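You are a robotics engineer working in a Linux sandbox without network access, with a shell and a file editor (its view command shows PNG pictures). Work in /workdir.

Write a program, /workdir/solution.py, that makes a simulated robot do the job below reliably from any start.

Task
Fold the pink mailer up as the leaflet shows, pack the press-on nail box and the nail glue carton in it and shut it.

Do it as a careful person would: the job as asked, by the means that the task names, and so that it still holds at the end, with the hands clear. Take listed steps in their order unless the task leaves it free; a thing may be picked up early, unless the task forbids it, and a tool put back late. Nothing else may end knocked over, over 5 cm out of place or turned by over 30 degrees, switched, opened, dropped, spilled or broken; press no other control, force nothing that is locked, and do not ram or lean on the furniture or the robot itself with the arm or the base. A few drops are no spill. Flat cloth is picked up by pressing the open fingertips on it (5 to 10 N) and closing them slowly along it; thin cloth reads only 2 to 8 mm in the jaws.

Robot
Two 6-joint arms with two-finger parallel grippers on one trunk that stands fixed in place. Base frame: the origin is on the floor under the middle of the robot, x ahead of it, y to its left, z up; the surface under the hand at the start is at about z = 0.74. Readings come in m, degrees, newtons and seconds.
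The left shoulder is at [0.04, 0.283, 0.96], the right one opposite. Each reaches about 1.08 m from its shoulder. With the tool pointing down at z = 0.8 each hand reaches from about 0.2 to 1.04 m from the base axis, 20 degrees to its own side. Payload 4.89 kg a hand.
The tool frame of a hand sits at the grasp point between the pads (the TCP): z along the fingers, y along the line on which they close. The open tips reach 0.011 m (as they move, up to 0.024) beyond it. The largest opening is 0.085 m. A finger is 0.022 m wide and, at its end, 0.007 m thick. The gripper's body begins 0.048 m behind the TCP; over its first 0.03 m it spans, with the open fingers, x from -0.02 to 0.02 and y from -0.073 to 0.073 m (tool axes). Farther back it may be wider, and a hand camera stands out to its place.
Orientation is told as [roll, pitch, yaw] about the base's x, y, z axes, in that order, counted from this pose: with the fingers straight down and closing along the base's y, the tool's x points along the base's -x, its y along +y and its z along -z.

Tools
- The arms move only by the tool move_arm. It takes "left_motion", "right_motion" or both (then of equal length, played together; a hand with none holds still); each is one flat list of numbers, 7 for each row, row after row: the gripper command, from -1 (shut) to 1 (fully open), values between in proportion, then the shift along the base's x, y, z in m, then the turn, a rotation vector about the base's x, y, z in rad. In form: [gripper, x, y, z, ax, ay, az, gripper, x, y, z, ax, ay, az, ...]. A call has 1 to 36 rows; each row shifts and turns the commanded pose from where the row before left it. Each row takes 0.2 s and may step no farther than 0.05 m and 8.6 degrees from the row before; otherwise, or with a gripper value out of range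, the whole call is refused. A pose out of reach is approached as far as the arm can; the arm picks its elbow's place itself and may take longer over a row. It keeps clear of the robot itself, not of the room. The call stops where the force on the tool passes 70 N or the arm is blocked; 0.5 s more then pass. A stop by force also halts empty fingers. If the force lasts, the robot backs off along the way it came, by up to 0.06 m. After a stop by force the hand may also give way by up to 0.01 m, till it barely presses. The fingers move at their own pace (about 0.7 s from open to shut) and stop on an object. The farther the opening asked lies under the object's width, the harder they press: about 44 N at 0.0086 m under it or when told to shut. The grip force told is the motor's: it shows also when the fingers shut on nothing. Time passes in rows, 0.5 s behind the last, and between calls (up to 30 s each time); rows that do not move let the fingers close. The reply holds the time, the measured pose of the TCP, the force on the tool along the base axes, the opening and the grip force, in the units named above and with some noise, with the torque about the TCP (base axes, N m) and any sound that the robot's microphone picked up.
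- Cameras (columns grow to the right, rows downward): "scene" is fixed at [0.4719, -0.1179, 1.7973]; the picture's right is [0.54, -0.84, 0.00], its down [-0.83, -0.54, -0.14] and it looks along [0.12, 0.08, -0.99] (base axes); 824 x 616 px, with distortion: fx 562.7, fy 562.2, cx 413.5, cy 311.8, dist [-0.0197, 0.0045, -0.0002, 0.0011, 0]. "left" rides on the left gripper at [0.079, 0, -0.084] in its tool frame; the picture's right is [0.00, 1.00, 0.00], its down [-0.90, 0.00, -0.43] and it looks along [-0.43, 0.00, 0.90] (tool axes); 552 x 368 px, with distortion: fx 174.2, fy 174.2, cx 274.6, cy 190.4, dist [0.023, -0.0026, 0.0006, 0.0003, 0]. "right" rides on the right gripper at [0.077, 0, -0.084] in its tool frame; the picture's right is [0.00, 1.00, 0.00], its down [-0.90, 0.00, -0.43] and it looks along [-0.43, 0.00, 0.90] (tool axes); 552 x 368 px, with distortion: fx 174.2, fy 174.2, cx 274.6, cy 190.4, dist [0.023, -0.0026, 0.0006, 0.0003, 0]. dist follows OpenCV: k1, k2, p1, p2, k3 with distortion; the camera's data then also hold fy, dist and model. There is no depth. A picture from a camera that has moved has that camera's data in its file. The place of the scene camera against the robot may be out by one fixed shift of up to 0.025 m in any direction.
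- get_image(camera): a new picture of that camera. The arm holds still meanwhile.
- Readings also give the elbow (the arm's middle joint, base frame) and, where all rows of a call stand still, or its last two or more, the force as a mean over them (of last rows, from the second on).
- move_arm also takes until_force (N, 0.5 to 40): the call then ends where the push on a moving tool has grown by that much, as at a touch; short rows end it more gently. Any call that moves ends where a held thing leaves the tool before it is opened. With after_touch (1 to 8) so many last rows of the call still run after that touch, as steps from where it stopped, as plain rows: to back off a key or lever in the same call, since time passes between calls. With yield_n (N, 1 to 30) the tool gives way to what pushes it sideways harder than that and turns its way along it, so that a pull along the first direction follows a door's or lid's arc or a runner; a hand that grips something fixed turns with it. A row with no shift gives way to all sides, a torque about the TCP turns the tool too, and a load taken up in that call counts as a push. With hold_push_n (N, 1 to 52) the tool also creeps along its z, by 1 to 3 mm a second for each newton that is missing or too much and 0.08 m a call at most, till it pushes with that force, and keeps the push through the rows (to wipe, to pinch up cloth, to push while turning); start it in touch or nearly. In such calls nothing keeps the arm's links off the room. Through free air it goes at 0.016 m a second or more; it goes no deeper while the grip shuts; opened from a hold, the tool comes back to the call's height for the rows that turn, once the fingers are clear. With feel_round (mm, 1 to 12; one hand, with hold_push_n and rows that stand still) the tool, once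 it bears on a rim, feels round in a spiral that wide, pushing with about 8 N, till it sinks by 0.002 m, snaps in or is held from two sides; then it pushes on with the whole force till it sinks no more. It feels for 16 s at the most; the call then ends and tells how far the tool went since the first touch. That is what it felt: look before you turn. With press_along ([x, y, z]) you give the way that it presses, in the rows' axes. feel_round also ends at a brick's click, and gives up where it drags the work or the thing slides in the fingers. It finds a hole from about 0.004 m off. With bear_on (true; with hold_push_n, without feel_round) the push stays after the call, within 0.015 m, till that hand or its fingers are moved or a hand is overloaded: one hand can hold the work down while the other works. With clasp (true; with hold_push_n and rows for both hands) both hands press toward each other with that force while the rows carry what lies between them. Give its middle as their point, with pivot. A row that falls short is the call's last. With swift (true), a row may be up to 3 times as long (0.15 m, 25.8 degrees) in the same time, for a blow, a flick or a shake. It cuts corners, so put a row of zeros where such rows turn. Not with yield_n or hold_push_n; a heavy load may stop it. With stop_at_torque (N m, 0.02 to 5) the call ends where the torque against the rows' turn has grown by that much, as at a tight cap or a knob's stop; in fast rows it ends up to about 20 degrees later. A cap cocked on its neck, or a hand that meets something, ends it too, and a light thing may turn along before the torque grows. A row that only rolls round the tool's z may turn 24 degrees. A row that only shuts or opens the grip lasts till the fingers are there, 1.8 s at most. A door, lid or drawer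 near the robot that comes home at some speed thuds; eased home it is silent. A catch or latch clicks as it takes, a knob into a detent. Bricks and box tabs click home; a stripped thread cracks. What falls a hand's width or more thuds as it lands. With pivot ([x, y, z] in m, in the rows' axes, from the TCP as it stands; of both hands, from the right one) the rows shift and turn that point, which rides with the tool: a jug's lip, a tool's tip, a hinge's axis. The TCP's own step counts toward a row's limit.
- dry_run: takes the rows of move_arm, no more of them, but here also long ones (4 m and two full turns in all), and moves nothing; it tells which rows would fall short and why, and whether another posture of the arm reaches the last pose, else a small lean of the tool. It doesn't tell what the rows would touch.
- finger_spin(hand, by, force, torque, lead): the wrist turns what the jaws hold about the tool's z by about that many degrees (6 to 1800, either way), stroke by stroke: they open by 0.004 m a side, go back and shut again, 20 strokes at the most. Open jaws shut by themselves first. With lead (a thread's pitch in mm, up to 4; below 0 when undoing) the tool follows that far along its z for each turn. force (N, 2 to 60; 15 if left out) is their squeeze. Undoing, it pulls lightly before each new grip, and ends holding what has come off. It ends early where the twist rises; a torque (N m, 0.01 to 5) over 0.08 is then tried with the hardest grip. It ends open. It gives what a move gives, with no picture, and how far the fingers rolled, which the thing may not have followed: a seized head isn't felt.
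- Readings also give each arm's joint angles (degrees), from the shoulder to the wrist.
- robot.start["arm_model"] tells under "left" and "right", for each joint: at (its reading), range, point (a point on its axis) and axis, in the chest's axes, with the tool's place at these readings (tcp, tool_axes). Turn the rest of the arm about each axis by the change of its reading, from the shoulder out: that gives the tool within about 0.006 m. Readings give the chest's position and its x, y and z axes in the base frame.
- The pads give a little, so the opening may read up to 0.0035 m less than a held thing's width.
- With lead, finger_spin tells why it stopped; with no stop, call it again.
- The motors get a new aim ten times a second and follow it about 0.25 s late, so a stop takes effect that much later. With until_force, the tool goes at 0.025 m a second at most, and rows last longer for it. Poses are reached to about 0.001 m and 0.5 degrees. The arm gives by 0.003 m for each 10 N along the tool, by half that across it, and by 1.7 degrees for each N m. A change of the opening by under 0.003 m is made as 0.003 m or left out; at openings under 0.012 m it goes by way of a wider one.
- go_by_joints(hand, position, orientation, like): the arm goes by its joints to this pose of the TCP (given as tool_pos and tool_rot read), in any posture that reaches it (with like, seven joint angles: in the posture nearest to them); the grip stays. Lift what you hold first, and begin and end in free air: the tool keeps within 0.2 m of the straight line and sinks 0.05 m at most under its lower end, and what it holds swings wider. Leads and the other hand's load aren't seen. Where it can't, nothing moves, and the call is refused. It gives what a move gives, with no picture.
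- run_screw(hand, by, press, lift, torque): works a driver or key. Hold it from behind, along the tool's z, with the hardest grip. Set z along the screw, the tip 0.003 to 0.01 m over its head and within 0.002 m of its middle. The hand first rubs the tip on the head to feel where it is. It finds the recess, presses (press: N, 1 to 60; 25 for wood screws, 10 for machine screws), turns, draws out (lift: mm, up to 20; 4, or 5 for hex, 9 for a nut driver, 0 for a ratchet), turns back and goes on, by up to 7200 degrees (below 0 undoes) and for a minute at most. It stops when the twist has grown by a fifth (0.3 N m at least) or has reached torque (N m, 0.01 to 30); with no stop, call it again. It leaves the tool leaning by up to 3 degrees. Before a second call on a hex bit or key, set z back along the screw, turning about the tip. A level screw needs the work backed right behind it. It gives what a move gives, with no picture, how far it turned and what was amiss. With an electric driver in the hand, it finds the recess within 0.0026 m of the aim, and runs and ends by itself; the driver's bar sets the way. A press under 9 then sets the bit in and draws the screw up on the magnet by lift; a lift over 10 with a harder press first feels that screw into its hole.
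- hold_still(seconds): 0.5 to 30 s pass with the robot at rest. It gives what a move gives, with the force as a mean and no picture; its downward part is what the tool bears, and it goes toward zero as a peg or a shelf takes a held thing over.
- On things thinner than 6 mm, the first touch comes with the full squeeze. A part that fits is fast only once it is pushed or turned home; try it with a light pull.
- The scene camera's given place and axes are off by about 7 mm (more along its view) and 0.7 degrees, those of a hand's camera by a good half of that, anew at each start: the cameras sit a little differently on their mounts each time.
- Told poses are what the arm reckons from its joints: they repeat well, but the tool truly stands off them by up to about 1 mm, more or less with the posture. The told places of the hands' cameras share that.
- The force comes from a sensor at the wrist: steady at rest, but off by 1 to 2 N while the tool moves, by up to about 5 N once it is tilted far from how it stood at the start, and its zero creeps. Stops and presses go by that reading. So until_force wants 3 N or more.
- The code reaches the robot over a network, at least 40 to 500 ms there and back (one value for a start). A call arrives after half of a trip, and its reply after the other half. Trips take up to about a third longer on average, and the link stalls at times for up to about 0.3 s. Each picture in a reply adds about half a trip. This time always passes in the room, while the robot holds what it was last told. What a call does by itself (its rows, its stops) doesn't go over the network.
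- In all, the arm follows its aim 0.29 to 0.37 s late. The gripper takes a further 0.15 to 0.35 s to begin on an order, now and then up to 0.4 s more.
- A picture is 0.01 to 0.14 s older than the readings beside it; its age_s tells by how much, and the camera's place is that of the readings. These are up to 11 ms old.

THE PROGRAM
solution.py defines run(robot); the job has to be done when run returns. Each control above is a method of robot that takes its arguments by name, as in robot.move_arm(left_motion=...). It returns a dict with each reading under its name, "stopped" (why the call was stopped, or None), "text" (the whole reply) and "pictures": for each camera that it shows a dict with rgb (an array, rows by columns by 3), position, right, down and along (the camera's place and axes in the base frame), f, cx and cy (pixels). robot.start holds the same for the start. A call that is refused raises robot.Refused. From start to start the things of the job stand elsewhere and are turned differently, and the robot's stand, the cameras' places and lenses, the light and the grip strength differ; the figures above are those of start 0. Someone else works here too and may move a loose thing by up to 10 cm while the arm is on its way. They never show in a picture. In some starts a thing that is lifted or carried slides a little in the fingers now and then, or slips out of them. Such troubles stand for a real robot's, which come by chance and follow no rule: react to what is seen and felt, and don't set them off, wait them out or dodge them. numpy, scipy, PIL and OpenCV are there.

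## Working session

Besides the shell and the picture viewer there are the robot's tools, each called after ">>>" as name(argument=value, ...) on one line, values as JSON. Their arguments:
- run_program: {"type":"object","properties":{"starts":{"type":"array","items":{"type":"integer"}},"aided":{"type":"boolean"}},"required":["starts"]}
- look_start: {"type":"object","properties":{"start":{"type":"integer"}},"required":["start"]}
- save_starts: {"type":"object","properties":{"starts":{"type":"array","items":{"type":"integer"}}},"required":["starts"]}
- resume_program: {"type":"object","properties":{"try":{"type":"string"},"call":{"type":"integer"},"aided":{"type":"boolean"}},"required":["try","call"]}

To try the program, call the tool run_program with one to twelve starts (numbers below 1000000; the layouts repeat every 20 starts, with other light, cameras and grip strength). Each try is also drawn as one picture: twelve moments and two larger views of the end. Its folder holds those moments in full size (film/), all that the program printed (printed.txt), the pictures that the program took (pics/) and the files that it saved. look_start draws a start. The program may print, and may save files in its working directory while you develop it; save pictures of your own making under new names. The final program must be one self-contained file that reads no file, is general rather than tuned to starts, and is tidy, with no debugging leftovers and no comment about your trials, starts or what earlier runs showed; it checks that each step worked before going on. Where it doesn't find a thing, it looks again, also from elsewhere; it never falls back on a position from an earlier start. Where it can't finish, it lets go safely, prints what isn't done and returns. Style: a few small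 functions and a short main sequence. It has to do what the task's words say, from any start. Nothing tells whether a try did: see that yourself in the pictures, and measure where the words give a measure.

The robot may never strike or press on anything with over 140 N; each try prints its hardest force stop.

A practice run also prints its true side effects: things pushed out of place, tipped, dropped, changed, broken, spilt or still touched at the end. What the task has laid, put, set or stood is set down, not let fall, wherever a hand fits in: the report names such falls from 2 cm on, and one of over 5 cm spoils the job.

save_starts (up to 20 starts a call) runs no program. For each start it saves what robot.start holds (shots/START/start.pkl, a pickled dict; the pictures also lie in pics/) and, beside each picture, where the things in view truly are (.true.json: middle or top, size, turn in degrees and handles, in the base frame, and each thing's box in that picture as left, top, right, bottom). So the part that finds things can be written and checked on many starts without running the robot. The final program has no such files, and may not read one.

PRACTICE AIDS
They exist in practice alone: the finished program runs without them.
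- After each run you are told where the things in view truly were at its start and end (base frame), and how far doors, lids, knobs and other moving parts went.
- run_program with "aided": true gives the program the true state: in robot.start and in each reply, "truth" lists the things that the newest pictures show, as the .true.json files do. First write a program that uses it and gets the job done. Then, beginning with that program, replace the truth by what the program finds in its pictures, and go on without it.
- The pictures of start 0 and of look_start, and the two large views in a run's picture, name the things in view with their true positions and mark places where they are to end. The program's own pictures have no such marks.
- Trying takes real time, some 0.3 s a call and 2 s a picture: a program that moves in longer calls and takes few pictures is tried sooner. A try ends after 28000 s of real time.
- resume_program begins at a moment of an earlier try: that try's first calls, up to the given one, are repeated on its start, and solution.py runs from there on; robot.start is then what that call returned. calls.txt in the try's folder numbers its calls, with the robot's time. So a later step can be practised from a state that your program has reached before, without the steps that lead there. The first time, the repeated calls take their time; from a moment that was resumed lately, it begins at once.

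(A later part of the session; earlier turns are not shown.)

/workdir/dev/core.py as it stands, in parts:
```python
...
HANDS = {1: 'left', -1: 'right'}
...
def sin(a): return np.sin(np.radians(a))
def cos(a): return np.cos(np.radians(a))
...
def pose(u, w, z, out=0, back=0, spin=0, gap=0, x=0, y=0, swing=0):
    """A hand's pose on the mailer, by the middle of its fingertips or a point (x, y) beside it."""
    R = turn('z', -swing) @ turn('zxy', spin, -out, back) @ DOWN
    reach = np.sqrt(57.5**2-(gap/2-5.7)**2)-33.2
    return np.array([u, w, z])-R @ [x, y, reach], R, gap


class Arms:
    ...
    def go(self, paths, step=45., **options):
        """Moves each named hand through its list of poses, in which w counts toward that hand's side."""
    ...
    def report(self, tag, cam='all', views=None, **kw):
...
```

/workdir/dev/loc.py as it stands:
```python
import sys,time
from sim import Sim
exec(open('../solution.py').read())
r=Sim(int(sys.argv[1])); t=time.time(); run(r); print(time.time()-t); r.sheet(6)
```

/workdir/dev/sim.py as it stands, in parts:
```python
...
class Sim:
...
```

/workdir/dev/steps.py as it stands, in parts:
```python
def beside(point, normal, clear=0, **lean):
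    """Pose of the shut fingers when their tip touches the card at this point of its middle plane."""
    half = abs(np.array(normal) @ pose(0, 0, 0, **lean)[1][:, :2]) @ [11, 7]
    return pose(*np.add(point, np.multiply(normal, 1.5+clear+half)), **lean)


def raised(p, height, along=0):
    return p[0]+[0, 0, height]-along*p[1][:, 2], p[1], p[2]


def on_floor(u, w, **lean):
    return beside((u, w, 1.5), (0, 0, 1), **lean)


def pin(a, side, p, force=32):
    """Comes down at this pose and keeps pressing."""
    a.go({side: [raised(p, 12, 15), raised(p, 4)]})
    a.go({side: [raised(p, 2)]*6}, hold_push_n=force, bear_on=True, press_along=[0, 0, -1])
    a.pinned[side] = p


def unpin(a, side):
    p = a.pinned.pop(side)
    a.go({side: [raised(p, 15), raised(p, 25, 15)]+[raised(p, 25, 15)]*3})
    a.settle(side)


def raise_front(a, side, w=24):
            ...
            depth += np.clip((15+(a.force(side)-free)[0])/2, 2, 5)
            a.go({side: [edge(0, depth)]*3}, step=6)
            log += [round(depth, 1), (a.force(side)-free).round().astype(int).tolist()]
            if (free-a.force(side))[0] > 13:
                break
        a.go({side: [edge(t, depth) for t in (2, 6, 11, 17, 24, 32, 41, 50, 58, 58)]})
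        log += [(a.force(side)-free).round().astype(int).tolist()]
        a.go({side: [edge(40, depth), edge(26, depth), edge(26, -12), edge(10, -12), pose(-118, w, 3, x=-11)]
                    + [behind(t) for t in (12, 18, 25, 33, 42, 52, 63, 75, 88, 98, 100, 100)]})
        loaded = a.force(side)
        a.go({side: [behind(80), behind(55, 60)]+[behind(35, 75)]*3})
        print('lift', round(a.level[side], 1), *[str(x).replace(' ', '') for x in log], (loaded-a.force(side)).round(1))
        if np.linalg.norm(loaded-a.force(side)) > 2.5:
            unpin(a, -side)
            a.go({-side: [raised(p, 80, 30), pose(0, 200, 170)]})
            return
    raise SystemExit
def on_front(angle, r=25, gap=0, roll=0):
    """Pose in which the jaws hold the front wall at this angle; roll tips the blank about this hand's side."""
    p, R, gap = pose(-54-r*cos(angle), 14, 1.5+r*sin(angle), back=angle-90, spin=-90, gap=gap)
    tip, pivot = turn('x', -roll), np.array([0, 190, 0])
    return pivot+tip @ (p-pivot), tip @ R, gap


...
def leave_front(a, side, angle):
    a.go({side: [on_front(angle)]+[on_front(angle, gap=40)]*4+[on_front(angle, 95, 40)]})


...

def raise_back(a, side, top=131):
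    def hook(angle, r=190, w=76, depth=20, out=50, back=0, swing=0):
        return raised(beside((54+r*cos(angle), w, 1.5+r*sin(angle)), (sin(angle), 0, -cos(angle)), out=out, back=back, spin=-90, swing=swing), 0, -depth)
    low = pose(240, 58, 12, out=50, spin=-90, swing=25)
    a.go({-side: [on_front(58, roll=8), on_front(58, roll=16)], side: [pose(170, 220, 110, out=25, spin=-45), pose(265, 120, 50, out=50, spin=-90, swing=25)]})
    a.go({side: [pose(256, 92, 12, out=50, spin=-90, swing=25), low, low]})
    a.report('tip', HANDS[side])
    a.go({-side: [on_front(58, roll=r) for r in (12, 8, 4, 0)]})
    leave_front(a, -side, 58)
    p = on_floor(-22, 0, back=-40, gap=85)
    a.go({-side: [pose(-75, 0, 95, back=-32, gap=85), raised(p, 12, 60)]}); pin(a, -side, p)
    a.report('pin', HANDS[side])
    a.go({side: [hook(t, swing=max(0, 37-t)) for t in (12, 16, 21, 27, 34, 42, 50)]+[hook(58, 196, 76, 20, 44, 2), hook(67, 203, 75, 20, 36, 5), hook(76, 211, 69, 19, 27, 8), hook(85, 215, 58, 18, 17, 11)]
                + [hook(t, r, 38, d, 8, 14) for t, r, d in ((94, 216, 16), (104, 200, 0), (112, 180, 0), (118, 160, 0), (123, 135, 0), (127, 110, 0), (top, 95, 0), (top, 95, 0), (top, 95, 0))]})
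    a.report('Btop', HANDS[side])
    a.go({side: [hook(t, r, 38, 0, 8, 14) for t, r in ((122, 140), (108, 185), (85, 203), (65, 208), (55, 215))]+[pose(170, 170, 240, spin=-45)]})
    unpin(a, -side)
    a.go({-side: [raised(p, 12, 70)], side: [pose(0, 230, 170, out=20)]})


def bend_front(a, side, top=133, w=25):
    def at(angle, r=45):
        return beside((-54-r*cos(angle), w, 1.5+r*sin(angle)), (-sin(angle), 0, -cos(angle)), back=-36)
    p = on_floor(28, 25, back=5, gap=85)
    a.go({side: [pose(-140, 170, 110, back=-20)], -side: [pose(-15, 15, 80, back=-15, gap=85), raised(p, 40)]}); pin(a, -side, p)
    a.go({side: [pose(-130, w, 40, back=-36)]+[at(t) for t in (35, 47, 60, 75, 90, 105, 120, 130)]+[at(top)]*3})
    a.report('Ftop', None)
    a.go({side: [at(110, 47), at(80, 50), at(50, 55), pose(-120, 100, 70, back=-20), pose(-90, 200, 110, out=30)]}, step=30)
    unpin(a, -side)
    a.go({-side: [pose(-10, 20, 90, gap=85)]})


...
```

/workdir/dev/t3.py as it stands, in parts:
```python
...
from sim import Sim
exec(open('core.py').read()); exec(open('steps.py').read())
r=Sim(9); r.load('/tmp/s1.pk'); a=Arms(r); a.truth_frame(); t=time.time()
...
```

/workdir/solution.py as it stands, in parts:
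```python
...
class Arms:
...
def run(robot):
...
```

View /workdir/view/s.png

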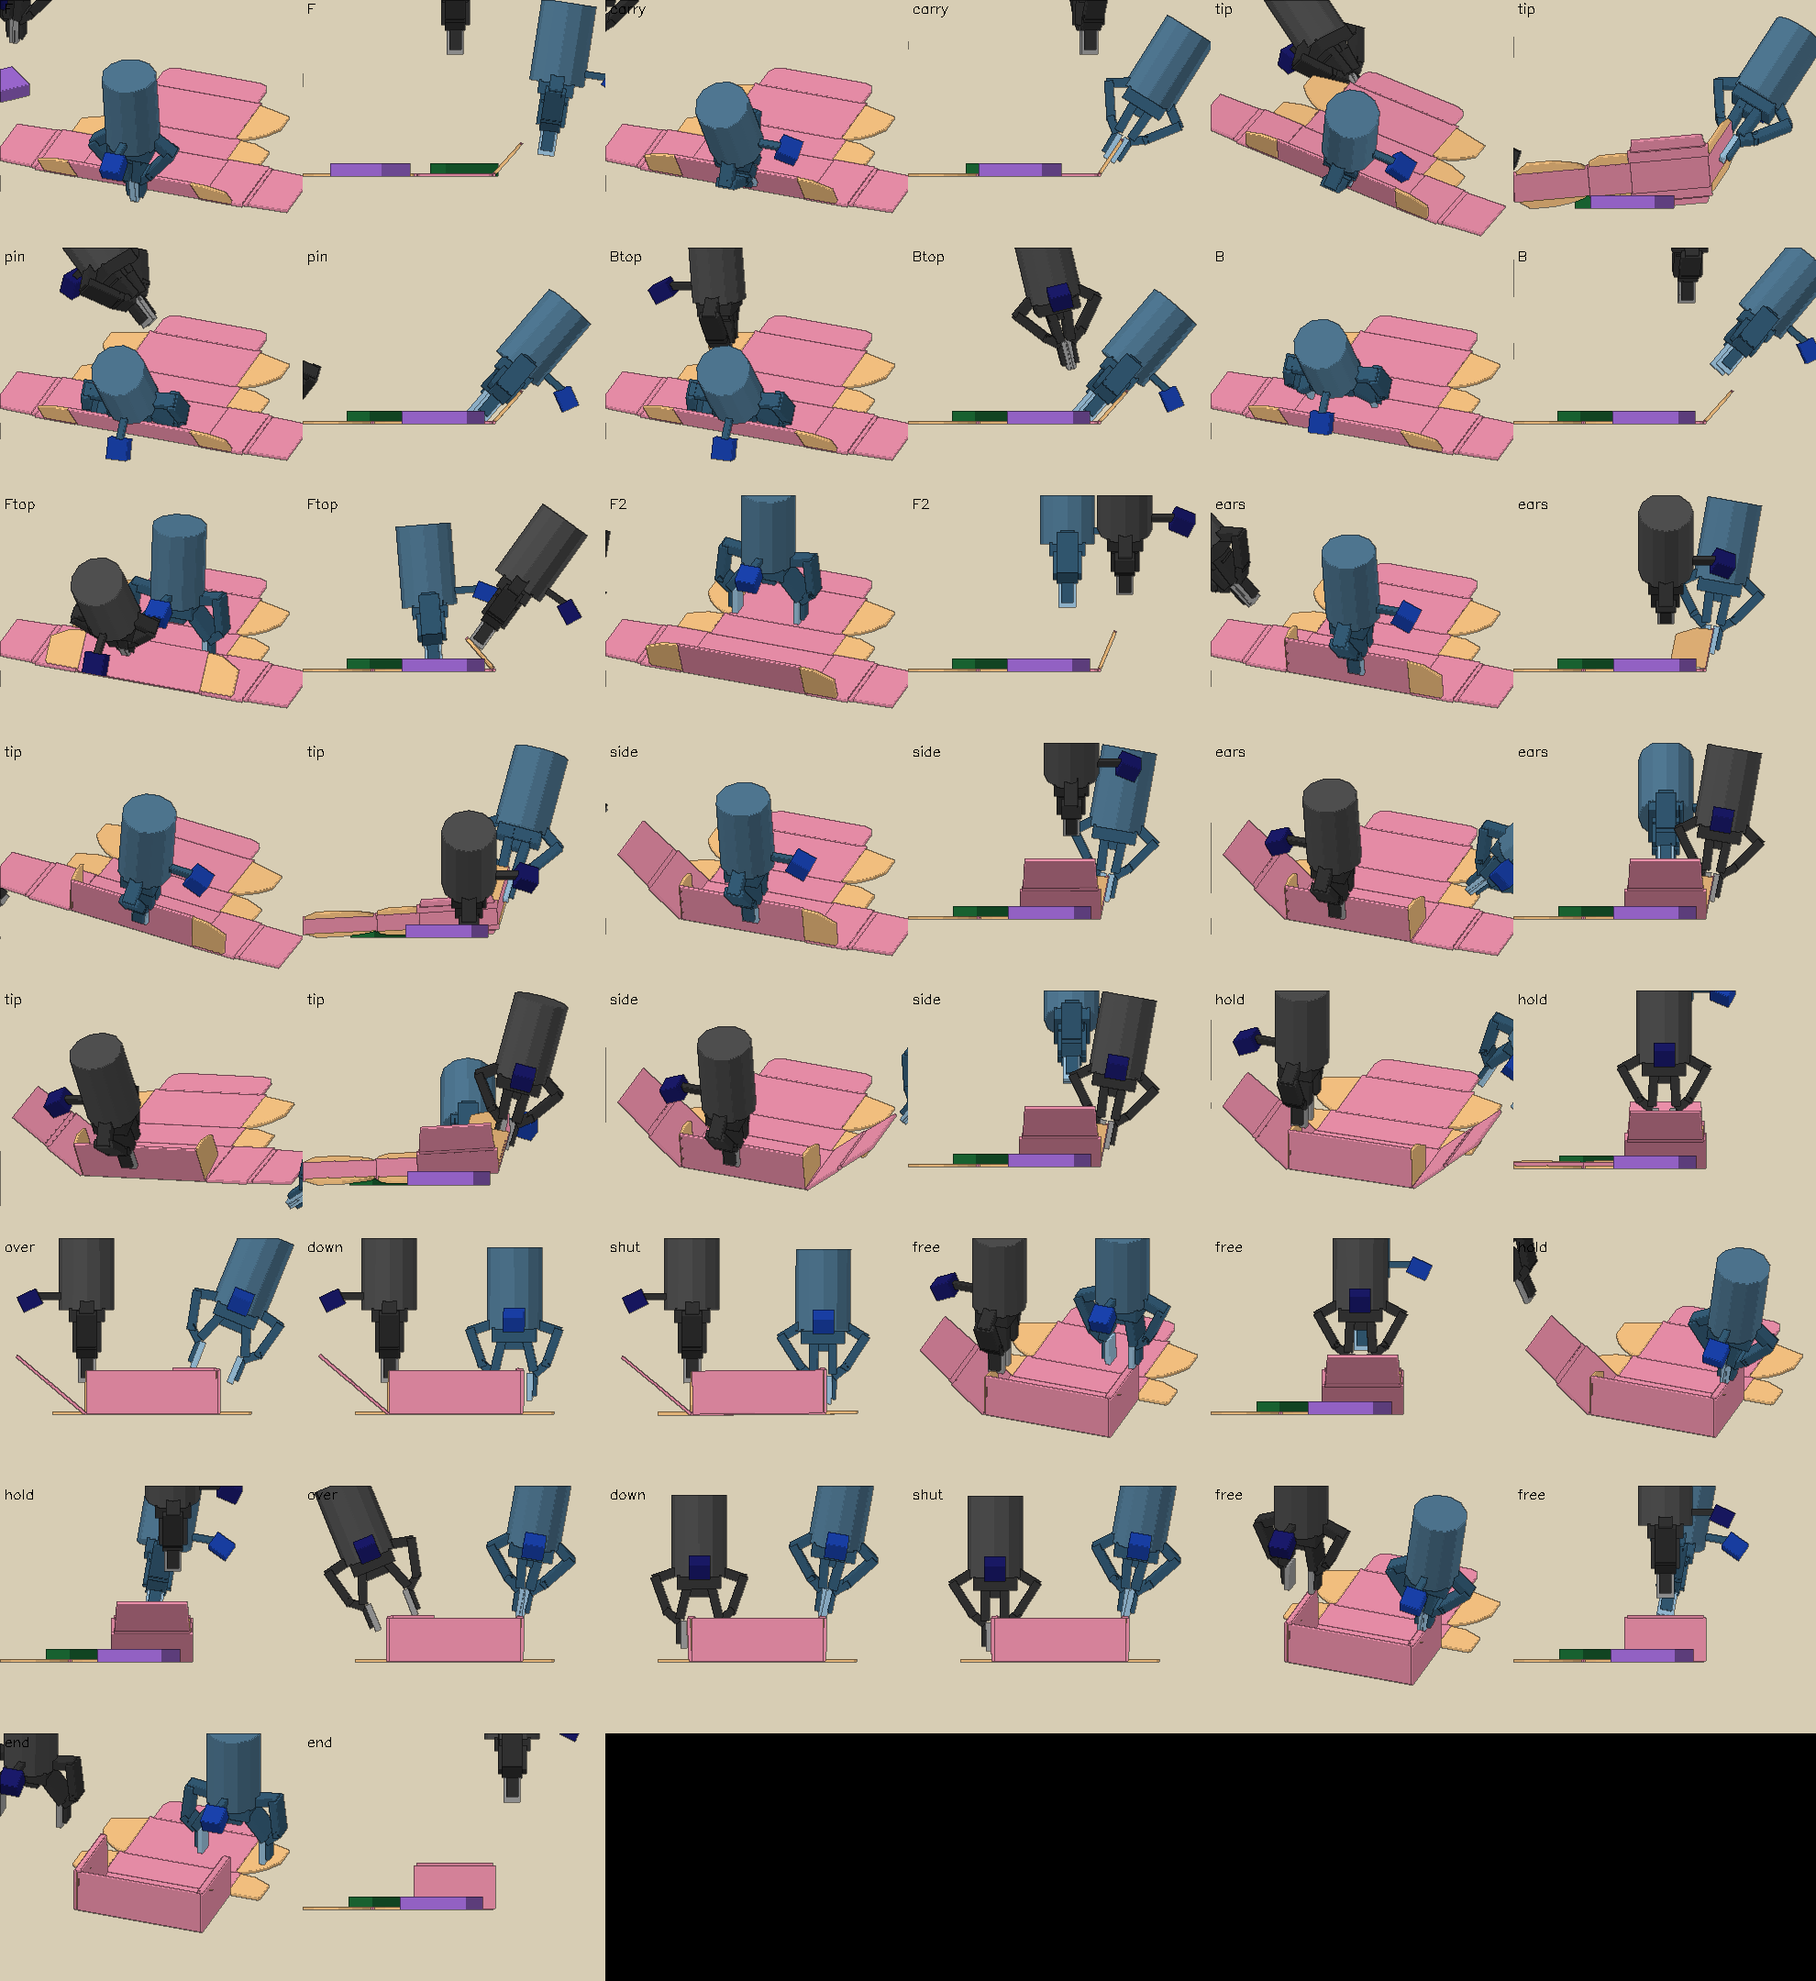

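```bash
cd /workdir/dev; python3 - <<'E'
s=open('steps.py').read()
s=s.replace("return pivot+tip @ (p-pivot), tip @ R, gap","return pivot+tip @ (p-pivot)-[0, 300*(1-cos(roll)), 0], tip @ R, gap")
i=s.index('def raise_back'); j=s.index('def bend_front')
s=s[:i]+'''def raise_back(a, side, top=131):
    def hook(angle, r=196, w=76, depth=22, out=62, back=0, swing=0):
        return raised(beside((54+r*cos(angle), w, 1.5+r*sin(angle)), (sin(angle), 0, -cos(angle)), out=out, back=back, spin=90, swing=swing), 0, -depth)
    def low(away, z=12):
        return pose(247+away/4, 54+away, z, out=62, spin=90, swing=15)
    a.go({-side: [on_front(58, roll=7), on_front(58, roll=14)], side: [pose(170, 220, 110, out=30, spin=45), low(60, 50)]})
    a.go({side: [low(40), low(0), low(0)]})
    a.report('tip', HANDS[side])
    a.go({-side: [on_front(58, roll=r) for r in (10, 6, 3, 0)]})
    leave_front(a, -side, 58)
    p = on_floor(-22, 0, back=-40, gap=85)
    a.go({-side: [pose(-75, 0, 95, back=-32, gap=85), raised(p, 12, 60)]}); pin(a, -side, p)
    a.report('pin', HANDS[side])
    a.go({side: [hook(t, swing=max(0, 25-t)) for t in (12, 16, 21, 27, 34, 42)]+[hook(50, 198, out=55), hook(58, 201, 76, 22, 47, 2), hook(67, 206, 75, 21, 38, 5), hook(76, 212, 69, 19, 28, 8), hook(85, 215, 58, 18, 18, 11)]
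                + [hook(t, r, 38, d, 8, 14) for t, r, d in ((94, 216, 16), (104, 200, 0), (112, 180, 0), (118, 160, 0), (123, 135, 0), (127, 110, 0), (top, 95, 0), (top, 95, 0), (top, 95, 0))]})
    a.report('Btop', HANDS[side])
    a.go({side: [hook(t, r, 38, 0, 8, 14) for t, r in ((122, 140), (108, 185), (85, 203), (65, 208), (55, 215))]+[pose(170, 170, 240, spin=45)]})
    unpin(a, -side)
    a.go({-side: [raised(p, 12, 70)], side: [pose(0, 230, 170, out=20)]})


'''+s[j:]
open('steps.py','w').write(s)
E
sed -i 's/r.sheet(6)/r.frames=r.frames[int(sys.argv[2]):int(sys.argv[3])] if len(sys.argv)>2 else r.frames; r.sheet(4 if len(r.frames)<17 else 6)/' loc.py
cat core.py steps.py m1.py > ../solution.py; python3 loc.py 5 4 12
```

```text
lift -0.0 5.0 [-12,0,1] 7.0 [-15,0,1] [-14,0,10] [-4.6 -0.   2.5]
F t25.5  [0,0,0]o0 [0,0,0]o0 1,-0 y14| FW48
carry t32.6  [0,0,0]o0 [0,0,1]o4 1,0 y0| FW56
tip t37.0  [0,0,0]o0 [0,0,0]o4 1,1 y-0 tilt12| FW52
pin t46.7  [0,0,-1]o0 [0,0,31]o84 7,-3 y-3| FW48 BW6 L4
Btop t52.2  [1,0,5]o0 [1,0,31]o85 7,-3 y-3| BW130 L8
B t59.5  [0,0,0]o0 [0,0,0]o84 7,-3 y-3| BW65 L-0
Ftop t68.3  [-8,0,1]o0 [0,1,31]o85 0,0 y-3|
F2 t74.0  [0,0,0]o0 [0,0,0]o84 0,-0 y-3| FW67
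ears t90.6  [0,0,0]o0 [0,0,0]o4 1,-0 y-3| FW78 LFE85 LBE79
tip t93.2  [0,0,0]o0 [0,0,0]o4 1,-0 y-3|
side t98.2  [0,0,0]o0 [0,0,0]o4 0,0 y-3 tilt1| LOW40
ears t119.6  [0,0,0]o4 [0,0,0]o0 1,0 y-3| RFE85 RBE79
tip t122.2  [0,0,0]o4 [0,0,0]o0 1,0 y-3|
side t127.2  [0,1,1]o4 [0,0,0]o0 1,0 y-3| ROW41
hold t135.5  [0,1,23]o15 [0,0,0]o49 1,-0 y-3| FW88 BW85 LOW34
over t140.4  [0,0,23]o16 [0,-2,4]o49 0,0 y-3| RFE90 RBE90 ROW90 RWT81 RIW9
down t142.1  [0,0,23]o16 [0,2,4]o37 -0,-0 y-3| RWT101 RIW49
   [sim 142.9] right tabs click
shut t144.4  CLICK [0,0,22]o16 [0,-1,0]o10 -0,-0 y-3| RWT93 RIW88
free t146.1  [0,0,22]o16 [0,0,0]o28 -0,-0 y-3|
hold t155.4  [0,0,0]o49 [0,0,11]o0 -0,-0 y-3| FW82 BW82 LOW40
over t160.1  [0,2,4]o49 [0,0,11]o0 0,0 y-3| LFE92 LBE92 LOW90 LWT81 LIW9
down t161.8  [0,-2,4]o37 [0,0,11]o0 0,-0 y-3| LFE90 LBE90 LWT94 LIW58
   [sim 162.6] left tabs click
shut t164.1  CLICK [0,0,1]o10 [-1,-1,11]o0 -0,-0 y-3| LWT88 LIW92
free t165.8  [0,0,0]o28 [0,-1,11]o0 -0,-0 y-3| LIW90
end t169.2  [0,0,0]o84 [0,0,0]o84 0,0 y-3|
32.76715350151062
```

```bash
cd /workdir/dev; cat > t1.py <<'E'
import sys,time
from sim import Sim
src=open('../solution.py').read()
exec(src)
g=Arms.go
def go(self,*a,**k):
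    r=g(self,*a,**k); m=self.T['pink mailer']=[t for t in self.reading['truth'] if t['name']=='pink mailer'][0]
    d=self.axes.T@(np.array(m['centre'])*1000-self.origin); print('   ',self.reading['time'],d.round(1),m['yaw']+90,m['tilt']); 
    if self.reading['time']>float(sys.argv[2]): raise SystemExit
    return r
Arms.go=go
r=Sim(int(sys.argv[1])); run(r)
E
python3 t1.py 5 50 | tail -18
```

```text
lift -0.0 5.0 [-12,0,1] 7.0 [-15,0,1] [-14,0,10] [-4.6 -0.   2.5]
    23.2 [ 1.1 -0.3  1.5] 14.0 0
    25.5 [ 1.1 -0.3  1.5] 14.0 0
F t25.5  [0,0,0]o0 [0,0,0]o0 1,-0 y14| FW48
    30.4 [ 0.9 -0.   1.5] 14.0 0
    31.3 [ 0.9 -0.   2.4] 14.0 1
    32.6 [1.1 0.5 1.5] 0.20000000000000284 0
carry t32.6  [0,0,0]o0 [0,0,1]o4 1,0 y0| FW56
    35.7 [ 0.9  1.6 42.5] -0.09999999999999432 13
    37.0 [ 0.8  1.2 42.1] -0.4000000000000057 12
tip t37.0  [0,0,0]o0 [0,0,0]o4 1,1 y-0 tilt12| FW52
    38.5 [ 1.4 -2.9  6.1] -1.5999999999999943 3
    40.6 [ 6.3 -2.6  6.1] -2.799999999999997 5
    43.7 [ 6.3 -2.6  6. ] -2.799999999999997 5
    44.8 [ 6.3 -2.6  6. ] -2.799999999999997 5
    46.7 [ 6.7 -2.7  1.5] -2.799999999999997 0
pin t46.7  [0,0,-1]o0 [0,0,31]o84 7,-3 y-3| FW48 BW6 L4
    52.2 [ 6.8 -2.9  1.5] -2.799999999999997 0
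```

```bash
cd /workdir/dev; python3 - <<'E'
s=open('steps.py').read()
s=s.replace("88, 98, 100, 100)]","88, 100, 106, 106)]")
s=s.replace("[on_front(58, roll=r) for r in (10, 6, 3, 0)]})\n    leave_front(a, -side, 58)","[on_front(51+r/2, roll=r) for r in (10, 6, 3, 0)]})\n    leave_front(a, -side, 51)")
s=s.replace("[on_front(angle, gap=40)]*4+[on_front(angle, 95, 40)]","[on_front(angle, gap=30)]*4+[on_front(angle, 95, 30)]")
open('steps.py','w').write(s)
E
cat core.py steps.py m1.py > ../solution.py; python3 t1.py 5 50 | tail -12;  python3 t1.py 7 60 | grep -v '^   *[0-9]'
```

```text
    32.6 [0.8 0.3 1.6] 0.20000000000000284 0
carry t32.6  [0,0,0]o0 [0,0,0]o4 1,0 y0| FW56
    35.7 [ 0.6  1.5 42.9] -0.09999999999999432 13
    37.0 [ 0.2  1.  42.2] -0.5 12
tip t37.0  [0,0,0]o0 [0,0,0]o4 0,1 y-0 tilt12| FW53
    38.5 [ 0.9 -3.1  7.4] -1.7999999999999972 5
    40.6 [ 0.9 -2.6  6.2] -1.9000000000000057 5
    43.7 [ 0.9 -2.6  6.2] -1.9000000000000057 5
    44.8 [ 0.9 -2.6  6.2] -1.9000000000000057 5
    46.7 [ 1.3 -2.7  1.5] -2.0 0
pin t46.7  [0,0,-1]o0 [0,0,31]o84 1,-3 y-2| BW6 L4
    52.2 [ 1.4 -2.9  1.5] -2.0 0
lift -0.0 5.0 [-12,0,1] 7.0 [-15,0,1] [-14,0,10] [-4.4  0.   2.9]
F t25.3  [0,0,0]o0 [0,0,0]o0 1,-0 y-24| FW52
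carry t32.6  [0,0,0]o4 [0,0,0]o0 1,-0 y-0| FW56
tip t37.0  [0,0,0]o4 [0,0,0]o0 1,-1 y1 tilt12| FW53
pin t46.7  [0,0,31]o84 [0,0,-1]o0 2,3 y2| BW6 L4
Btop t52.2  [1,1,31]o85 [1,0,4]o0 3,3 y2| BW129 L7
B t59.5  [0,0,0]o84 [0,0,0]o0 2,3 y2| BW64 L-0
```

>>> run_program(starts=[9,2,5,7], aided=true)

```text
start 9: the program ran to its end; ended at 253 s after 99 calls; force stops 0; side effects: none; picture: runs/022_start9/film.png
truly, at the start (base frame, m): pink mailer middle [0.503, -0.05, 0.741], turned -90.0 degrees; press-on nail box middle [0.596, 0.234, 0.748], turned 58.0 degrees; pink mailer inside top [0.507, -0.051, 0.743], turned -90.0 degrees; nail glue carton middle [0.575, -0.335, 0.748], turned -110.0 degrees; pink mailer right inner wall middle [0.502, -0.239, 0.741], turned to 0.0 degrees (shut 90.0, open 0.0); pink mailer right back ear middle [0.584, -0.165, 0.741], turned to 0.0 degrees (shut 90.0, open 0.0); pink mailer right wall top middle [0.502, -0.206, 0.741], turned to 0.0 degrees (shut 90.0, open 0.0); pink mailer right lid wing middle [0.668, -0.155, 0.741], turned to 0.0 degrees (shut 90.0, open 0.0); pink mailer left inner wall middle [0.504, 0.138, 0.741], turned to 0.0 degrees (shut 90.0, open 0.0); pink mailer left wall top middle [0.504, 0.105, 0.741], turned to 0.0 degrees (shut 90.0, open 0.0); pink mailer right outer wall middle [0.502, -0.173, 0.741], turned to -0.0 degrees (shut 90.0, open 0.0); pink mailer left outer wall middle [0.503, 0.073, 0.741], turned to -0.0 degrees (shut 90.0, open 0.0); pink mailer left back ear middle [0.585, 0.063, 0.741], turned to 0.0 degrees (shut 90.0, open 0.0); pink mailer left front ear middle [0.421, 0.064, 0.741], turned to -0.0 degrees (shut 90.0, open 0.0); pink mailer right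 front ear middle [0.42, -0.164, 0.741], turned to -0.0 degrees (shut 90.0, open 0.0); pink mailer left lid wing middle [0.669, 0.052, 0.741], turned to 0.0 degrees (shut 90.0, open 0.0)
truly, at the end (base frame, m): pink mailer middle [0.501, -0.058, 0.741], turned -88.0 degrees; press-on nail box middle [0.596, 0.234, 0.748], turned 58.0 degrees; pink mailer inside top [0.505, -0.057, 0.743], turned -88.0 degrees; nail glue carton middle [0.575, -0.335, 0.748], turned -110.0 degrees; pink mailer left inner wall middle [0.497, 0.066, 0.817], turned to 48.7 degrees (shut 90.0, open 0.0); pink mailer left wall top middle [0.496, 0.077, 0.788], turned to 18.4 degrees (shut 90.0, open 0.0); pink mailer right front ear middle [0.461, -0.153, 0.777], turned to 81.4 degrees (shut 90.0, open 0.0); pink mailer left front ear middle [0.454, 0.035, 0.777], turned to 80.0 degrees (shut 90.0, open 0.0); pink mailer right inner wall middle [0.508, -0.235, 0.785], turned to 1.3 degrees (shut 90.0, open 0.0); pink mailer right wall top middle [0.507, -0.207, 0.77], turned to 1.2 degrees (shut 90.0, open 0.0); pink mailer left outer wall middle [0.497, 0.056, 0.763], turned to 47.3 degrees (shut 90.0, open 0.0); pink mailer right outer wall middle [0.506, -0.177, 0.755], turned to 26.6 degrees (shut 90.0, open 0.0); pink mailer right back ear middle [0.551, -0.152, 0.777], turned to 75.4 degrees (shut 90.0, open 0.0); pink mailer left back ear middle [0.543, 0.039, 0.777], turned to 78.0 degrees (shut 90.0, open 0.0); pink mailer left lid wing middle [0.601, 0.05, 0.842], turned to 1.3 degrees (shut 90.0, open 0.0); pink mailer front wall middle [0.436, -0.06, 0.768], turned to 66.7 degrees (shut 90.0, open 0.0)
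truly, parts that move: pink mailer right inner wall turns from 90 (shut) to 0 (open) degrees: 0 at the start, 0 to 5.4 on the way, 1.3 at the end; pink mailer right back ear turns from 90 (shut) to 0 (open) degrees: 0 at the start, 0 to 83.1 on the way, 75.4 at the end; pink mailer right wall top turns from 90 (shut) to 0 (open) degrees: 0 at the start, 0 to 6.1 on the way, 1.2 at the end; pink mailer right lid wing turns from 90 (shut) to 0 (open) degrees: 0 at the start, -0.4 to 0 on the way, -0.4 at the end; pink mailer left inner wall turns from 90 (shut) to 0 (open) degrees: 0 at the start, 0 to 89.5 on the way, 48.7 at the end; pink mailer left wall top turns from 90 (shut) to 0 (open) degrees: 0 at the start, 0 to 38.4 on the way, 18.4 at the end; pink mailer right outer wall turns from 90 (shut) to 0 (open) degrees: -0 at the start, -0 to 36.5 on the way, 26.6 at the end; pink mailer left outer wall turns from 90 (shut) to 0 (open) degrees: -0 at the start, -0 to 90.5 on the way, 47.3 at the end
lift -0.8 5.0 [-10,0,3] 7.2 [-13,0,4] 9.2 [-16,-1,5] [0,-1,0] [ 0.1 -1.   0. ]
lift -0.2 5.0 [-1,-1,1] 10.0 [-11,0,3] 12.1 [-16,-3,4] [-9,1,5] [-4.7 -1.6  2.9]
F t49.8  [0,0,1]o0 [0,0,0]o0 5,0 y0| FW47
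carry t58.5  [2,0,5]o3 [0,0,0]o0 4,0 y0| FW57
tip t64.1  [0,-2,2]o3 [0,2,0]o0 2,-3 y0 tilt14| LWT4 LOW3 FW55
pin t75.9  [-1,4,33]o86 [0,2,-1]o0 1,2 y1| LWT1 FW47 BW7 L5
Btop t82.0  [-1,3,31]o86 [1,1,4]o0 1,2 y1| LOW-0 BW129 L2
B t90.6  [0,-2,2]o85 [0,1,0]o0 1,2 y1| BW64
Ftop t100.8  [-6,4,30]o86 [-4,-1,1]o0 0,0 y1|
F2 t107.4  [0,0,0]o85 [0,2,0]o0 1,-0 y2| FW66
ears t126.1  [0,0,1]o3 [0,2,-1]o0 -1,0 y2| RBE75 RFE81 FW80 BW55
tip t129.5  [0,1,1]o3 [0,-1,0]o0 -1,0 y2|
side t135.0  [1,0,2]o3 [0,2,0]o0 -1,0 y2| ROW36
ears t160.0  [1,-1,3]o0 [0,0,0]o3 -1,0 y2 tilt1| LBE78 LFE80 BW51
tip t163.5  [2,1,4]o0 [-1,-1,0]o3 -1,0 y2 tilt1|
side t169.1  [0,0,3]o0 [0,0,0]o3 -1,-1 y2| LOW36
over t175.7  [-1,1,8]o52 [0,-2,-2]o3 -1,-1 y2| LIW60 LWT34 ROW32 LOW90 LBE94 LFE90 FW89
down t178.0  [0,-6,6]o73 [2,6,-1]o3 0,2 y3 tilt1| LIW90 LWT21 LOW87 LBE87
shut t180.9  [-1,-6,6]o75 [1,6,-1]o3 -1,2 y3 tilt1| LIW87 LWT24 BW53
free t189.3  [0,0,1]o30 [0,0,1]o3 -1,0 y2 tilt1| LIW61 LOW68 LBE78 LFE88
hold t225.3  [1,-1,2]o50 [0,-1,10]o20 -1,-1 y2| LIW49 LWT18 ROW26 BW86 L-2
over t231.4  [2,2,6]o56 [0,0,7]o22 1,-7 y2| RBE83 LIW81 LWT38 LOW58 LBE85 RFE90
down t234.5  [3,1,5]o70 [0,0,8]o22 1,-7 y2| LIW84 LWT35 LOW61
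shut t237.4  [1,1,5]o66 [0,0,8]o22 1,-7 y2| LOW54
free t245.7  [0,-1,1]o30 [0,0,7]o22 1,-7 y2| LIW54 LWT20 LOW48 LFE86
end t251.6  [0,0,1]o85 [0,0,-1]o85 -0,-1 y2| RBE75 LIW49 LBE78 LFE80 RFE81 FW67

start 2: the program ran to its end; ended at 76 s after 36 calls; force stops 0; side effects: mailer is still touched; picture: runs/022_start2/film.png
truly, at the start (base frame, m): pink mailer middle [0.451, -0.05, 0.741], turned -92.0 degrees; press-on nail box middle [0.53, 0.334, 0.748], turned 118.0 degrees; pink mailer inside top [0.455, -0.05, 0.743], turned -92.0 degrees; nail glue carton middle [0.519, -0.338, 0.748], turned 156.0 degrees; pink mailer left lid wing middle [0.621, 0.048, 0.741], turned to 0.0 degrees (shut 90.0, open 0.0); pink mailer left back ear middle [0.537, 0.061, 0.741], turned to 0.0 degrees (shut 90.0, open 0.0); pink mailer left inner wall middle [0.458, 0.138, 0.741], turned to 0.0 degrees (shut 90.0, open 0.0); pink mailer left wall top middle [0.457, 0.106, 0.741], turned to 0.0 degrees (shut 90.0, open 0.0); pink mailer left outer wall middle [0.455, 0.073, 0.741], turned to -0.0 degrees (shut 90.0, open 0.0); pink mailer lid middle [0.617, -0.056, 0.741], turned to -0.0 degrees (shut 90.0, open 0.0); pink mailer tuck flap middle [0.695, -0.058, 0.741], turned to -0.0 degrees (shut 90.0, open 0.0); leaflet middle [0.868, -0.035, 0.873], turned -97.0 degrees; pink mailer back wall middle [0.535, -0.053, 0.741], turned to -0.0 degrees (shut 90.0, open 0.0); pink mailer right lid wing middle [0.614, -0.159, 0.741], turned to 0.0 degrees (shut 90.0, open 0.0); pink mailer left front ear middle [0.373, 0.066, 0.741], turned to -0.0 degrees (shut 90.0, open 0.0); pink mailer right back ear middle [0.53, -0.166, 0.741], turned to 0.0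 degrees (shut 90.0, open 0.0)
truly, at the end (base frame, m): pink mailer middle [0.459, -0.049, 0.741], turned -93.0 degrees; press-on nail box middle [0.53, 0.334, 0.748], turned 118.0 degrees; pink mailer inside top [0.463, -0.05, 0.743], turned -93.0 degrees; nail glue carton middle [0.519, -0.338, 0.748], turned 156.0 degrees; pink mailer front wall middle [0.376, -0.046, 0.742], turned to 0.0 degrees (shut 90.0, open 0.0); pink mailer back wall middle [0.543, -0.053, 0.742], turned to 0.0 degrees (shut 90.0, open 0.0); pink mailer left outer wall middle [0.465, 0.074, 0.742], turned to 0.1 degrees (shut 90.0, open 0.0); pink mailer left front ear middle [0.382, 0.068, 0.742], turned to 0.0 degrees (shut 90.0, open 0.0); pink mailer left back ear middle [0.546, 0.061, 0.742], turned to 0.0 degrees (shut 90.0, open 0.0); pink mailer left wall top middle [0.466, 0.106, 0.742], turned to -0.0 degrees (shut 90.0, open 0.0); pink mailer right outer wall middle [0.454, -0.172, 0.742], turned to 0.4 degrees (shut 90.0, open 0.0); pink mailer right front ear middle [0.372, -0.159, 0.742], turned to 0.0 degrees (shut 90.0, open 0.0); pink mailer right back ear middle [0.536, -0.166, 0.742], turned to 0.1 degrees (shut 90.0, open 0.0); pink mailer lid middle [0.624, -0.057, 0.742], turned to -0.0 degrees (shut 90.0, open 0.0); pink mailer left inner wall middle [0.467, 0.139, 0.742], turned to -0.0 degrees (shut 90.0, open 0.0); pink mailer right wall top middle [0.452, -0.205, 0.742], turned to 0.0 degrees (shut 90.0, open 0.0)
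truly, parts that move: pink mailer left lid wing turns from 90 (shut) to 0 (open) degrees: 0 at the start, 0 to 0 on the way, 0 at the end; pink mailer left back ear turns from 90 (shut) to 0 (open) degrees: 0 at the start, 0 to 0 on the way, 0 at the end; pink mailer left inner wall turns from 90 (shut) to 0 (open) degrees: 0 at the start, 0 to 0 on the way, -0 at the end; pink mailer left wall top turns from 90 (shut) to 0 (open) degrees: 0 at the start, 0 to 0 on the way, -0 at the end; pink mailer left outer wall turns from 90 (shut) to 0 (open) degrees: -0 at the start, -0 to 0.1 on the way, 0.1 at the end; pink mailer lid turns from 90 (shut) to 0 (open) degrees: -0 at the start, -0 to -0 on the way, -0 at the end; pink mailer tuck flap turns from 90 (shut) to 0 (open) degrees: -0 at the start, -0 to -0 on the way, -0 at the end; pink mailer back wall turns from 90 (shut) to 0 (open) degrees: -0 at the start, -0 to -0 on the way, 0 at the end
lift 0.3 5.0 [-10,0,2] 7.6 [-14,2,3] [-1,0,-1] [-1.   0.1 -0.2]
lift 0.5 5.0 [-1,0,1] 10.0 [-15,0,6] [1,0,0] [-0.8 -0.  -0.3]
lift -0.1 5.0 [-3,2,1] 10.0 [-15,0,2] [-1,1,-1] [-1.1  0.6 -0.5]
lift 0.1 5.0 [-2,0,4] 10.0 [-13,-2,5] 12.0 [-16,0,6] [0,0,-1] [-0.9 -0.3 -0.1]

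start 5: the program ran to its end; ended at 195 s after 90 calls; force stops 0; side effects: none; picture: runs/022_start5/film.png
truly, at the start (base frame, m): pink mailer middle [0.499, 0.055, 0.741], turned -76.0 degrees; press-on nail box middle [0.545, 0.36, 0.748], turned 150.0 degrees; pink mailer inside top [0.503, 0.056, 0.743], turned -76.0 degrees; nail glue carton middle [0.579, -0.315, 0.748], turned -132.0 degrees; pink mailer right inner wall middle [0.544, -0.128, 0.741], turned to 0.0 degrees (shut 90.0, open 0.0); pink mailer right wall top middle [0.537, -0.097, 0.741], turned to 0.0 degrees (shut 90.0, open 0.0); pink mailer right back ear middle [0.606, -0.036, 0.741], turned to 0.0 degrees (shut 90.0, open 0.0); pink mailer right outer wall middle [0.529, -0.065, 0.741], turned to -0.0 degrees (shut 90.0, open 0.0); pink mailer right lid wing middle [0.685, -0.006, 0.741], turned to 0.0 degrees (shut 90.0, open 0.0); pink mailer right front ear middle [0.447, -0.075, 0.741], turned to -0.0 degrees (shut 90.0, open 0.0); pink mailer left lid wing middle [0.636, 0.195, 0.741], turned to 0.0 degrees (shut 90.0, open 0.0); pink mailer left back ear middle [0.552, 0.185, 0.741], turned to 0.0 degrees (shut 90.0, open 0.0); pink mailer left inner wall middle [0.454, 0.237, 0.741], turned to 0.0 degrees (shut 90.0, open 0.0); pink mailer back wall middle [0.58, 0.075, 0.741], turned to -0.0 degrees (shut 90.0, open 0.0); pink mailer left wall top middle [0.462, 0.206, 0.741], turned to 0.0 degrees (shut 90.0, open 0.0); leaflet middle [0.909, -0.018, 0.873], turned -103.0 degrees
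truly, at the end (base frame, m): pink mailer middle [0.494, 0.017, 0.741], turned -89.0 degrees; press-on nail box middle [0.545, 0.36, 0.748], turned 150.0 degrees; pink mailer inside top [0.498, 0.018, 0.743], turned -89.0 degrees; nail glue carton middle [0.579, -0.315, 0.748], turned -132.0 degrees; pink mailer right inner wall middle [0.497, -0.106, 0.818], turned to 49.2 degrees (shut 90.0, open 0.0); pink mailer right wall top middle [0.498, -0.117, 0.789], turned to 17.7 degrees (shut 90.0, open 0.0); pink mailer left front ear middle [0.448, 0.113, 0.776], turned to 74.0 degrees (shut 90.0, open 0.0); pink mailer right front ear middle [0.454, -0.077, 0.776], turned to 82.8 degrees (shut 90.0, open 0.0); pink mailer left inner wall middle [0.49, 0.2, 0.773], turned to 1.0 degrees (shut 90.0, open 0.0); pink mailer left wall top middle [0.49, 0.17, 0.762], turned to 0.9 degrees (shut 90.0, open 0.0); pink mailer right outer wall middle [0.497, -0.096, 0.764], turned to 48.1 degrees (shut 90.0, open 0.0); pink mailer left outer wall middle [0.491, 0.139, 0.751], turned to 19.0 degrees (shut 90.0, open 0.0); pink mailer left back ear middle [0.545, 0.115, 0.778], turned to 74.1 degrees (shut 90.0, open 0.0); pink mailer right back ear middle [0.549, -0.076, 0.778], turned to 78.4 degrees (shut 90.0, open 0.0); pink mailer front wall middle [0.429, 0.016, 0.769], turned to 68.0 degrees (shut 90.0, open 0.0); pink mailer right lid wing middle [0.618, -0.083, 0.831], turned to 1.3 degrees (shut 90.0, open 0.0)
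truly, parts that move: pink mailer right inner wall turns from 90 (shut) to 0 (open) degrees: 0 at the start, 0 to 89.2 on the way, 49.2 at the end; pink mailer right wall top turns from 90 (shut) to 0 (open) degrees: 0 at the start, 0 to 28.5 on the way, 17.7 at the end; pink mailer right back ear turns from 90 (shut) to 0 (open) degrees: 0 at the start, 0 to 93 on the way, 78.4 at the end; pink mailer right outer wall turns from 90 (shut) to 0 (open) degrees: -0 at the start, -0 to 90.4 on the way, 48.1 at the end; pink mailer right lid wing turns from 90 (shut) to 0 (open) degrees: 0 at the start, 0 to 1.4 on the way, 1.3 at the end; pink mailer right front ear turns from 90 (shut) to 0 (open) degrees: -0 at the start, -0 to 90.3 on the way, 82.8 at the end; pink mailer left lid wing turns from 90 (shut) to 0 (open) degrees: 0 at the start, 0 to 0 on the way, 0 at the end; pink mailer left back ear turns from 90 (shut) to 0 (open) degrees: 0 at the start, 0 to 76 on the way, 74.1 at the end
lift -0.6 5.0 [-9,1,5] 7.9 [-12,0,4] 9.9 [-18,1,7] [-1,0,-1] [-0.3  1.1  0.4]
lift -0.2 5.0 [-1,0,1] 10.0 [-13,0,3] [-18,2,14] [-4.1  1.7  2.1]
F t44.9  [0,0,0]o0 [1,-1,0]o0 5,-1 y14| FW47
carry t53.1  [0,-1,0]o0 [2,-1,7]o3 2,2 y1| FW57
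tip t57.9  [-2,0,-3]o0 [1,-2,0]o3 2,5 y1 tilt14| RWT5 ROW2
pin t68.7  [-2,0,-4]o0 [0,-8,33]o86 1,-1 y1| RWT1 BW7 FW47 L5
Btop t74.4  [0,-1,2]o0 [0,-7,33]o86 1,-1 y1| ROW-0 BW128
B t83.1  [0,0,-1]o0 [2,-2,0]o85 1,-1 y1| BW62 L1
Ftop t92.8  [-2,0,1]o0 [-7,-5,33]o86 0,0 y1|
F2 t98.8  [0,-1,-1]o0 [0,0,-1]o85 0,1 y0| FW68
ears t116.6  [0,0,-3]o0 [0,-1,0]o3 0,-1 y0| LBE76 BW52 FW79 LFE79
tip t120.7  [-1,0,-3]o0 [1,-2,0]o3 0,-1 y0|
side t126.0  [0,0,-2]o0 [0,-1,0]o3 0,-1 y0| LOW36
ears t150.5  [0,0,0]o3 [0,-2,1]o0 1,0 y0| RBE78 RFE83
tip t154.4  [0,4,-1]o3 [0,-6,1]o0 1,0 y0|
side t159.6  [1,0,0]o3 [0,-1,0]o0 1,-1 y0 tilt1| ROW37
hold t170.4  [1,0,8]o19 [-1,-1,0]o50 0,-1 y0| ROW34 FW90 LOW14
over t175.6  [1,0,6]o19 [0,-2,7]o52 0,1 y0| RIW66 RWT28 RBE93 ROW90 RFE90 LOW12
down t177.6  [1,-1,4]o19 [-1,-4,9]o58 0,-6 y1| RIW89 RWT14 RBE90 LFE75 LOW9
shut t180.2  [1,-2,5]o19 [1,5,7]o54 0,-7 y1| RIW86 RWT20 RBE87 ROW86
STOP stopped in row 5 (right hand): the held thing left the tool; the commanded pose is now the measured one
free t189.2  [0,-1,3]o19 [0,-1,0]o30 -3,-7 y2 tilt3| RIW57 RBE82 ROW78 LOW13
end t194.6  [0,0,0]o85 [0,0,0]o85 -1,3 y1| RIW49 RWT18 RBE78 ROW48 RFE83 FW68 LOW19

start 7: the program ran to its end; ended at 194 s after 100 calls; force stops 0; side effects: none; picture: runs/022_start7/film.png
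truly, at the start (base frame, m): pink mailer middle [0.392, -0.058, 0.741], turned -114.0 degrees; press-on nail box middle [0.468, 0.3, 0.748], turned -103.0 degrees; pink mailer inside top [0.395, -0.059, 0.743], turned -114.0 degrees; nail glue carton middle [0.46, -0.342, 0.748], turned 82.0 degrees; pink mailer tuck flap middle [0.614, -0.156, 0.741], turned to -0.0 degrees (shut 90.0, open 0.0); pink mailer right lid wing middle [0.502, -0.22, 0.741], turned to 0.0 degrees (shut 90.0, open 0.0); pink mailer lid middle [0.543, -0.125, 0.741], turned to -0.0 degrees (shut 90.0, open 0.0); leaflet middle [0.824, -0.068, 0.873], turned -76.0 degrees; pink mailer left inner wall middle [0.467, 0.114, 0.741], turned to 0.0 degrees (shut 90.0, open 0.0); pink mailer right back ear middle [0.421, -0.195, 0.741], turned to 0.0 degrees (shut 90.0, open 0.0); pink mailer left wall top middle [0.454, 0.085, 0.741], turned to 0.0 degrees (shut 90.0, open 0.0); pink mailer back wall middle [0.468, -0.092, 0.741], turned to -0.0 degrees (shut 90.0, open 0.0); pink mailer left lid wing middle [0.585, -0.03, 0.741], turned to 0.0 degrees (shut 90.0, open 0.0); pink mailer left outer wall middle [0.441, 0.055, 0.741], turned to -0.0 degrees (shut 90.0, open 0.0); pink mailer left back ear middle [0.513, 0.013, 0.741], turned to 0.0 degrees (shut 90.0, open 0.0); pink mailer left front ear middle [0.362, 0.079, 0.741], turned to -0.0 degrees (shut 90.0, open 0.0)
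truly, at the end (base frame, m): pink mailer middle [0.585, -0.001, 0.741], turned -30.0 degrees; press-on nail box middle [0.468, 0.3, 0.748], turned -103.0 degrees; pink mailer inside top [0.587, 0.003, 0.743], turned -30.0 degrees; nail glue carton middle [0.46, -0.342, 0.748], turned 82.0 degrees; pink mailer right front ear middle [0.647, -0.121, 0.762], turned to 0.0 degrees (shut 90.0, open 0.0); pink mailer front wall middle [0.548, -0.065, 0.763], turned to 48.0 degrees (shut 90.0, open 0.0); pink mailer right outer wall middle [0.691, -0.062, 0.742], turned to 0.3 degrees (shut 90.0, open 0.0); pink mailer right wall top middle [0.72, -0.078, 0.742], turned to -0.4 degrees (shut 90.0, open 0.0); pink mailer left front ear middle [0.45, -0.008, 0.762], turned to -0.7 degrees (shut 90.0, open 0.0); pink mailer right inner wall middle [0.748, -0.094, 0.742], turned to -0.2 degrees (shut 90.0, open 0.0); pink mailer right back ear middle [0.718, 0.003, 0.765], turned to 0.0 degrees (shut 90.0, open 0.0); pink mailer back wall middle [0.619, 0.06, 0.766], turned to 57.2 degrees (shut 90.0, open 0.0); pink mailer left inner wall middle [0.421, 0.092, 0.742], turned to -0.3 degrees (shut 90.0, open 0.0); pink mailer right lid wing middle [0.731, 0.047, 0.836], turned to 0.0 degrees (shut 90.0, open 0.0); pink mailer lid middle [0.641, 0.098, 0.835], turned to 0.1 degrees (shut 90.0, open 0.0); pink mailer left outer wall middle [0.478, 0.06, 0.742], turned to 0.3 degrees (shut 90.0, open 0.0)
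truly, parts that move: pink mailer tuck flap turns from 90 (shut) to 0 (open) degrees: -0 at the start, -0.7 to 0.1 on the way, -0 at the end; pink mailer right lid wing turns from 90 (shut) to 0 (open) degrees: 0 at the start, 0 to 0 on the way, 0 at the end; pink mailer lid turns from 90 (shut) to 0 (open) degrees: -0 at the start, -0.1 to 5.1 on the way, 0.1 at the end; pink mailer left inner wall turns from 90 (shut) to 0 (open) degrees: 0 at the start, -0.3 to 1.3 on the way, -0.3 at the end; pink mailer right back ear turns from 90 (shut) to 0 (open) degrees: 0 at the start, 0 to 0.1 on the way, 0 at the end; pink mailer left wall top turns from 90 (shut) to 0 (open) degrees: 0 at the start, -0.8 to 4.8 on the way, -0.4 at the end; pink mailer back wall turns from 90 (shut) to 0 (open) degrees: -0 at the start, -0 to 130 on the way, 57.2 at the end; pink mailer left lid wing turns from 90 (shut) to 0 (open) degrees: 0 at the start, 0 to 1.4 on the way, 0.3 at the end
lift -0.3 5.0 [-11,0,2] 7.1 [-13,1,2] 9.1 [-17,-1,4] [-1,0,-1] [-1.8 -0.2 -0.3]
lift -0.6 5.0 [-4,1,2] 10.0 [-17,0,4] [0,0,-1] [-1.7 -0.  -0.1]
lift -0.9 5.0 [-2,0,0] 10.0 [-18,-1,3] [-17,1,14] [-5.7  1.3  2.2]
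STOP stopped in row 3 (right hand): the held thing left the tool; the commanded pose is now the measured one
F t62.3  [0,0,0]o0 [0,0,0]o0 5,1 y-24| FW48
carry t70.7  [-1,-1,6]o3 [0,0,0]o0 3,-2 y-1| FW57
tip t75.4  [-2,0,0]o3 [1,0,0]o0 3,-5 y-1 tilt14| LWT5 LOW2
pin t86.0  [-4,4,30]o86 [1,1,-1]o0 3,1 y0| L5 LWT1 BW7 FW48
Btop t91.7  [-4,4,33]o86 [2,1,5]o0 3,1 y0| L1 BW130 LOW-0
B t99.4  [-3,0,-1]o85 [0,0,0]o0 3,1 y0| BW63
Ftop t106.6  [-7,5,32]o86 [-1,1,-1]o0 0,0 y0|
F2 t111.9  [0,0,0]o85 [0,1,0]o0 0,-1 y0|
ears t126.0  [2,3,15]o7 [0,0,-1]o0 15,1 y0| BW58 FW67
tip t128.1  [0,0,3]o3 [0,0,-1]o0 15,1 y0|
side t133.9  [2,2,19]o3 [-1,0,0]o0 2,1 y-1| FW82
ears t153.1  [0,0,1]o0 [-1,0,0]o0 13,-13 y9 tilt56| BW56 FW37
tip t156.0  [1,2,1]o0 [-1,0,0]o0 13,-13 y9 tilt56|
side t161.1  [0,0,0]o0 [-2,0,0]o0 4,-23 y14 tilt56| LWT-1
STOP stopped in row 4 (right hand): the arm was blocked; the commanded pose is now the measured one
hold t178.6  [0,2,1]o50 [-1,0,0]o19 89,-23 y53| FW48
over t180.3  [-1,2,1]o50 [0,0,0]o19 0,0 y53|
down t182.3  [0,1,1]o38 [0,0,0]o19 0,0 y53|
shut t184.8  [0,1,1]o7 [0,0,0]o19 0,0 y53|
free t187.3  [0,1,0]o30 [0,0,0]o19 0,0 y53|
end t193.5  [0,1,1]o85 [0,1,0]o85 93,-48 y60|
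```

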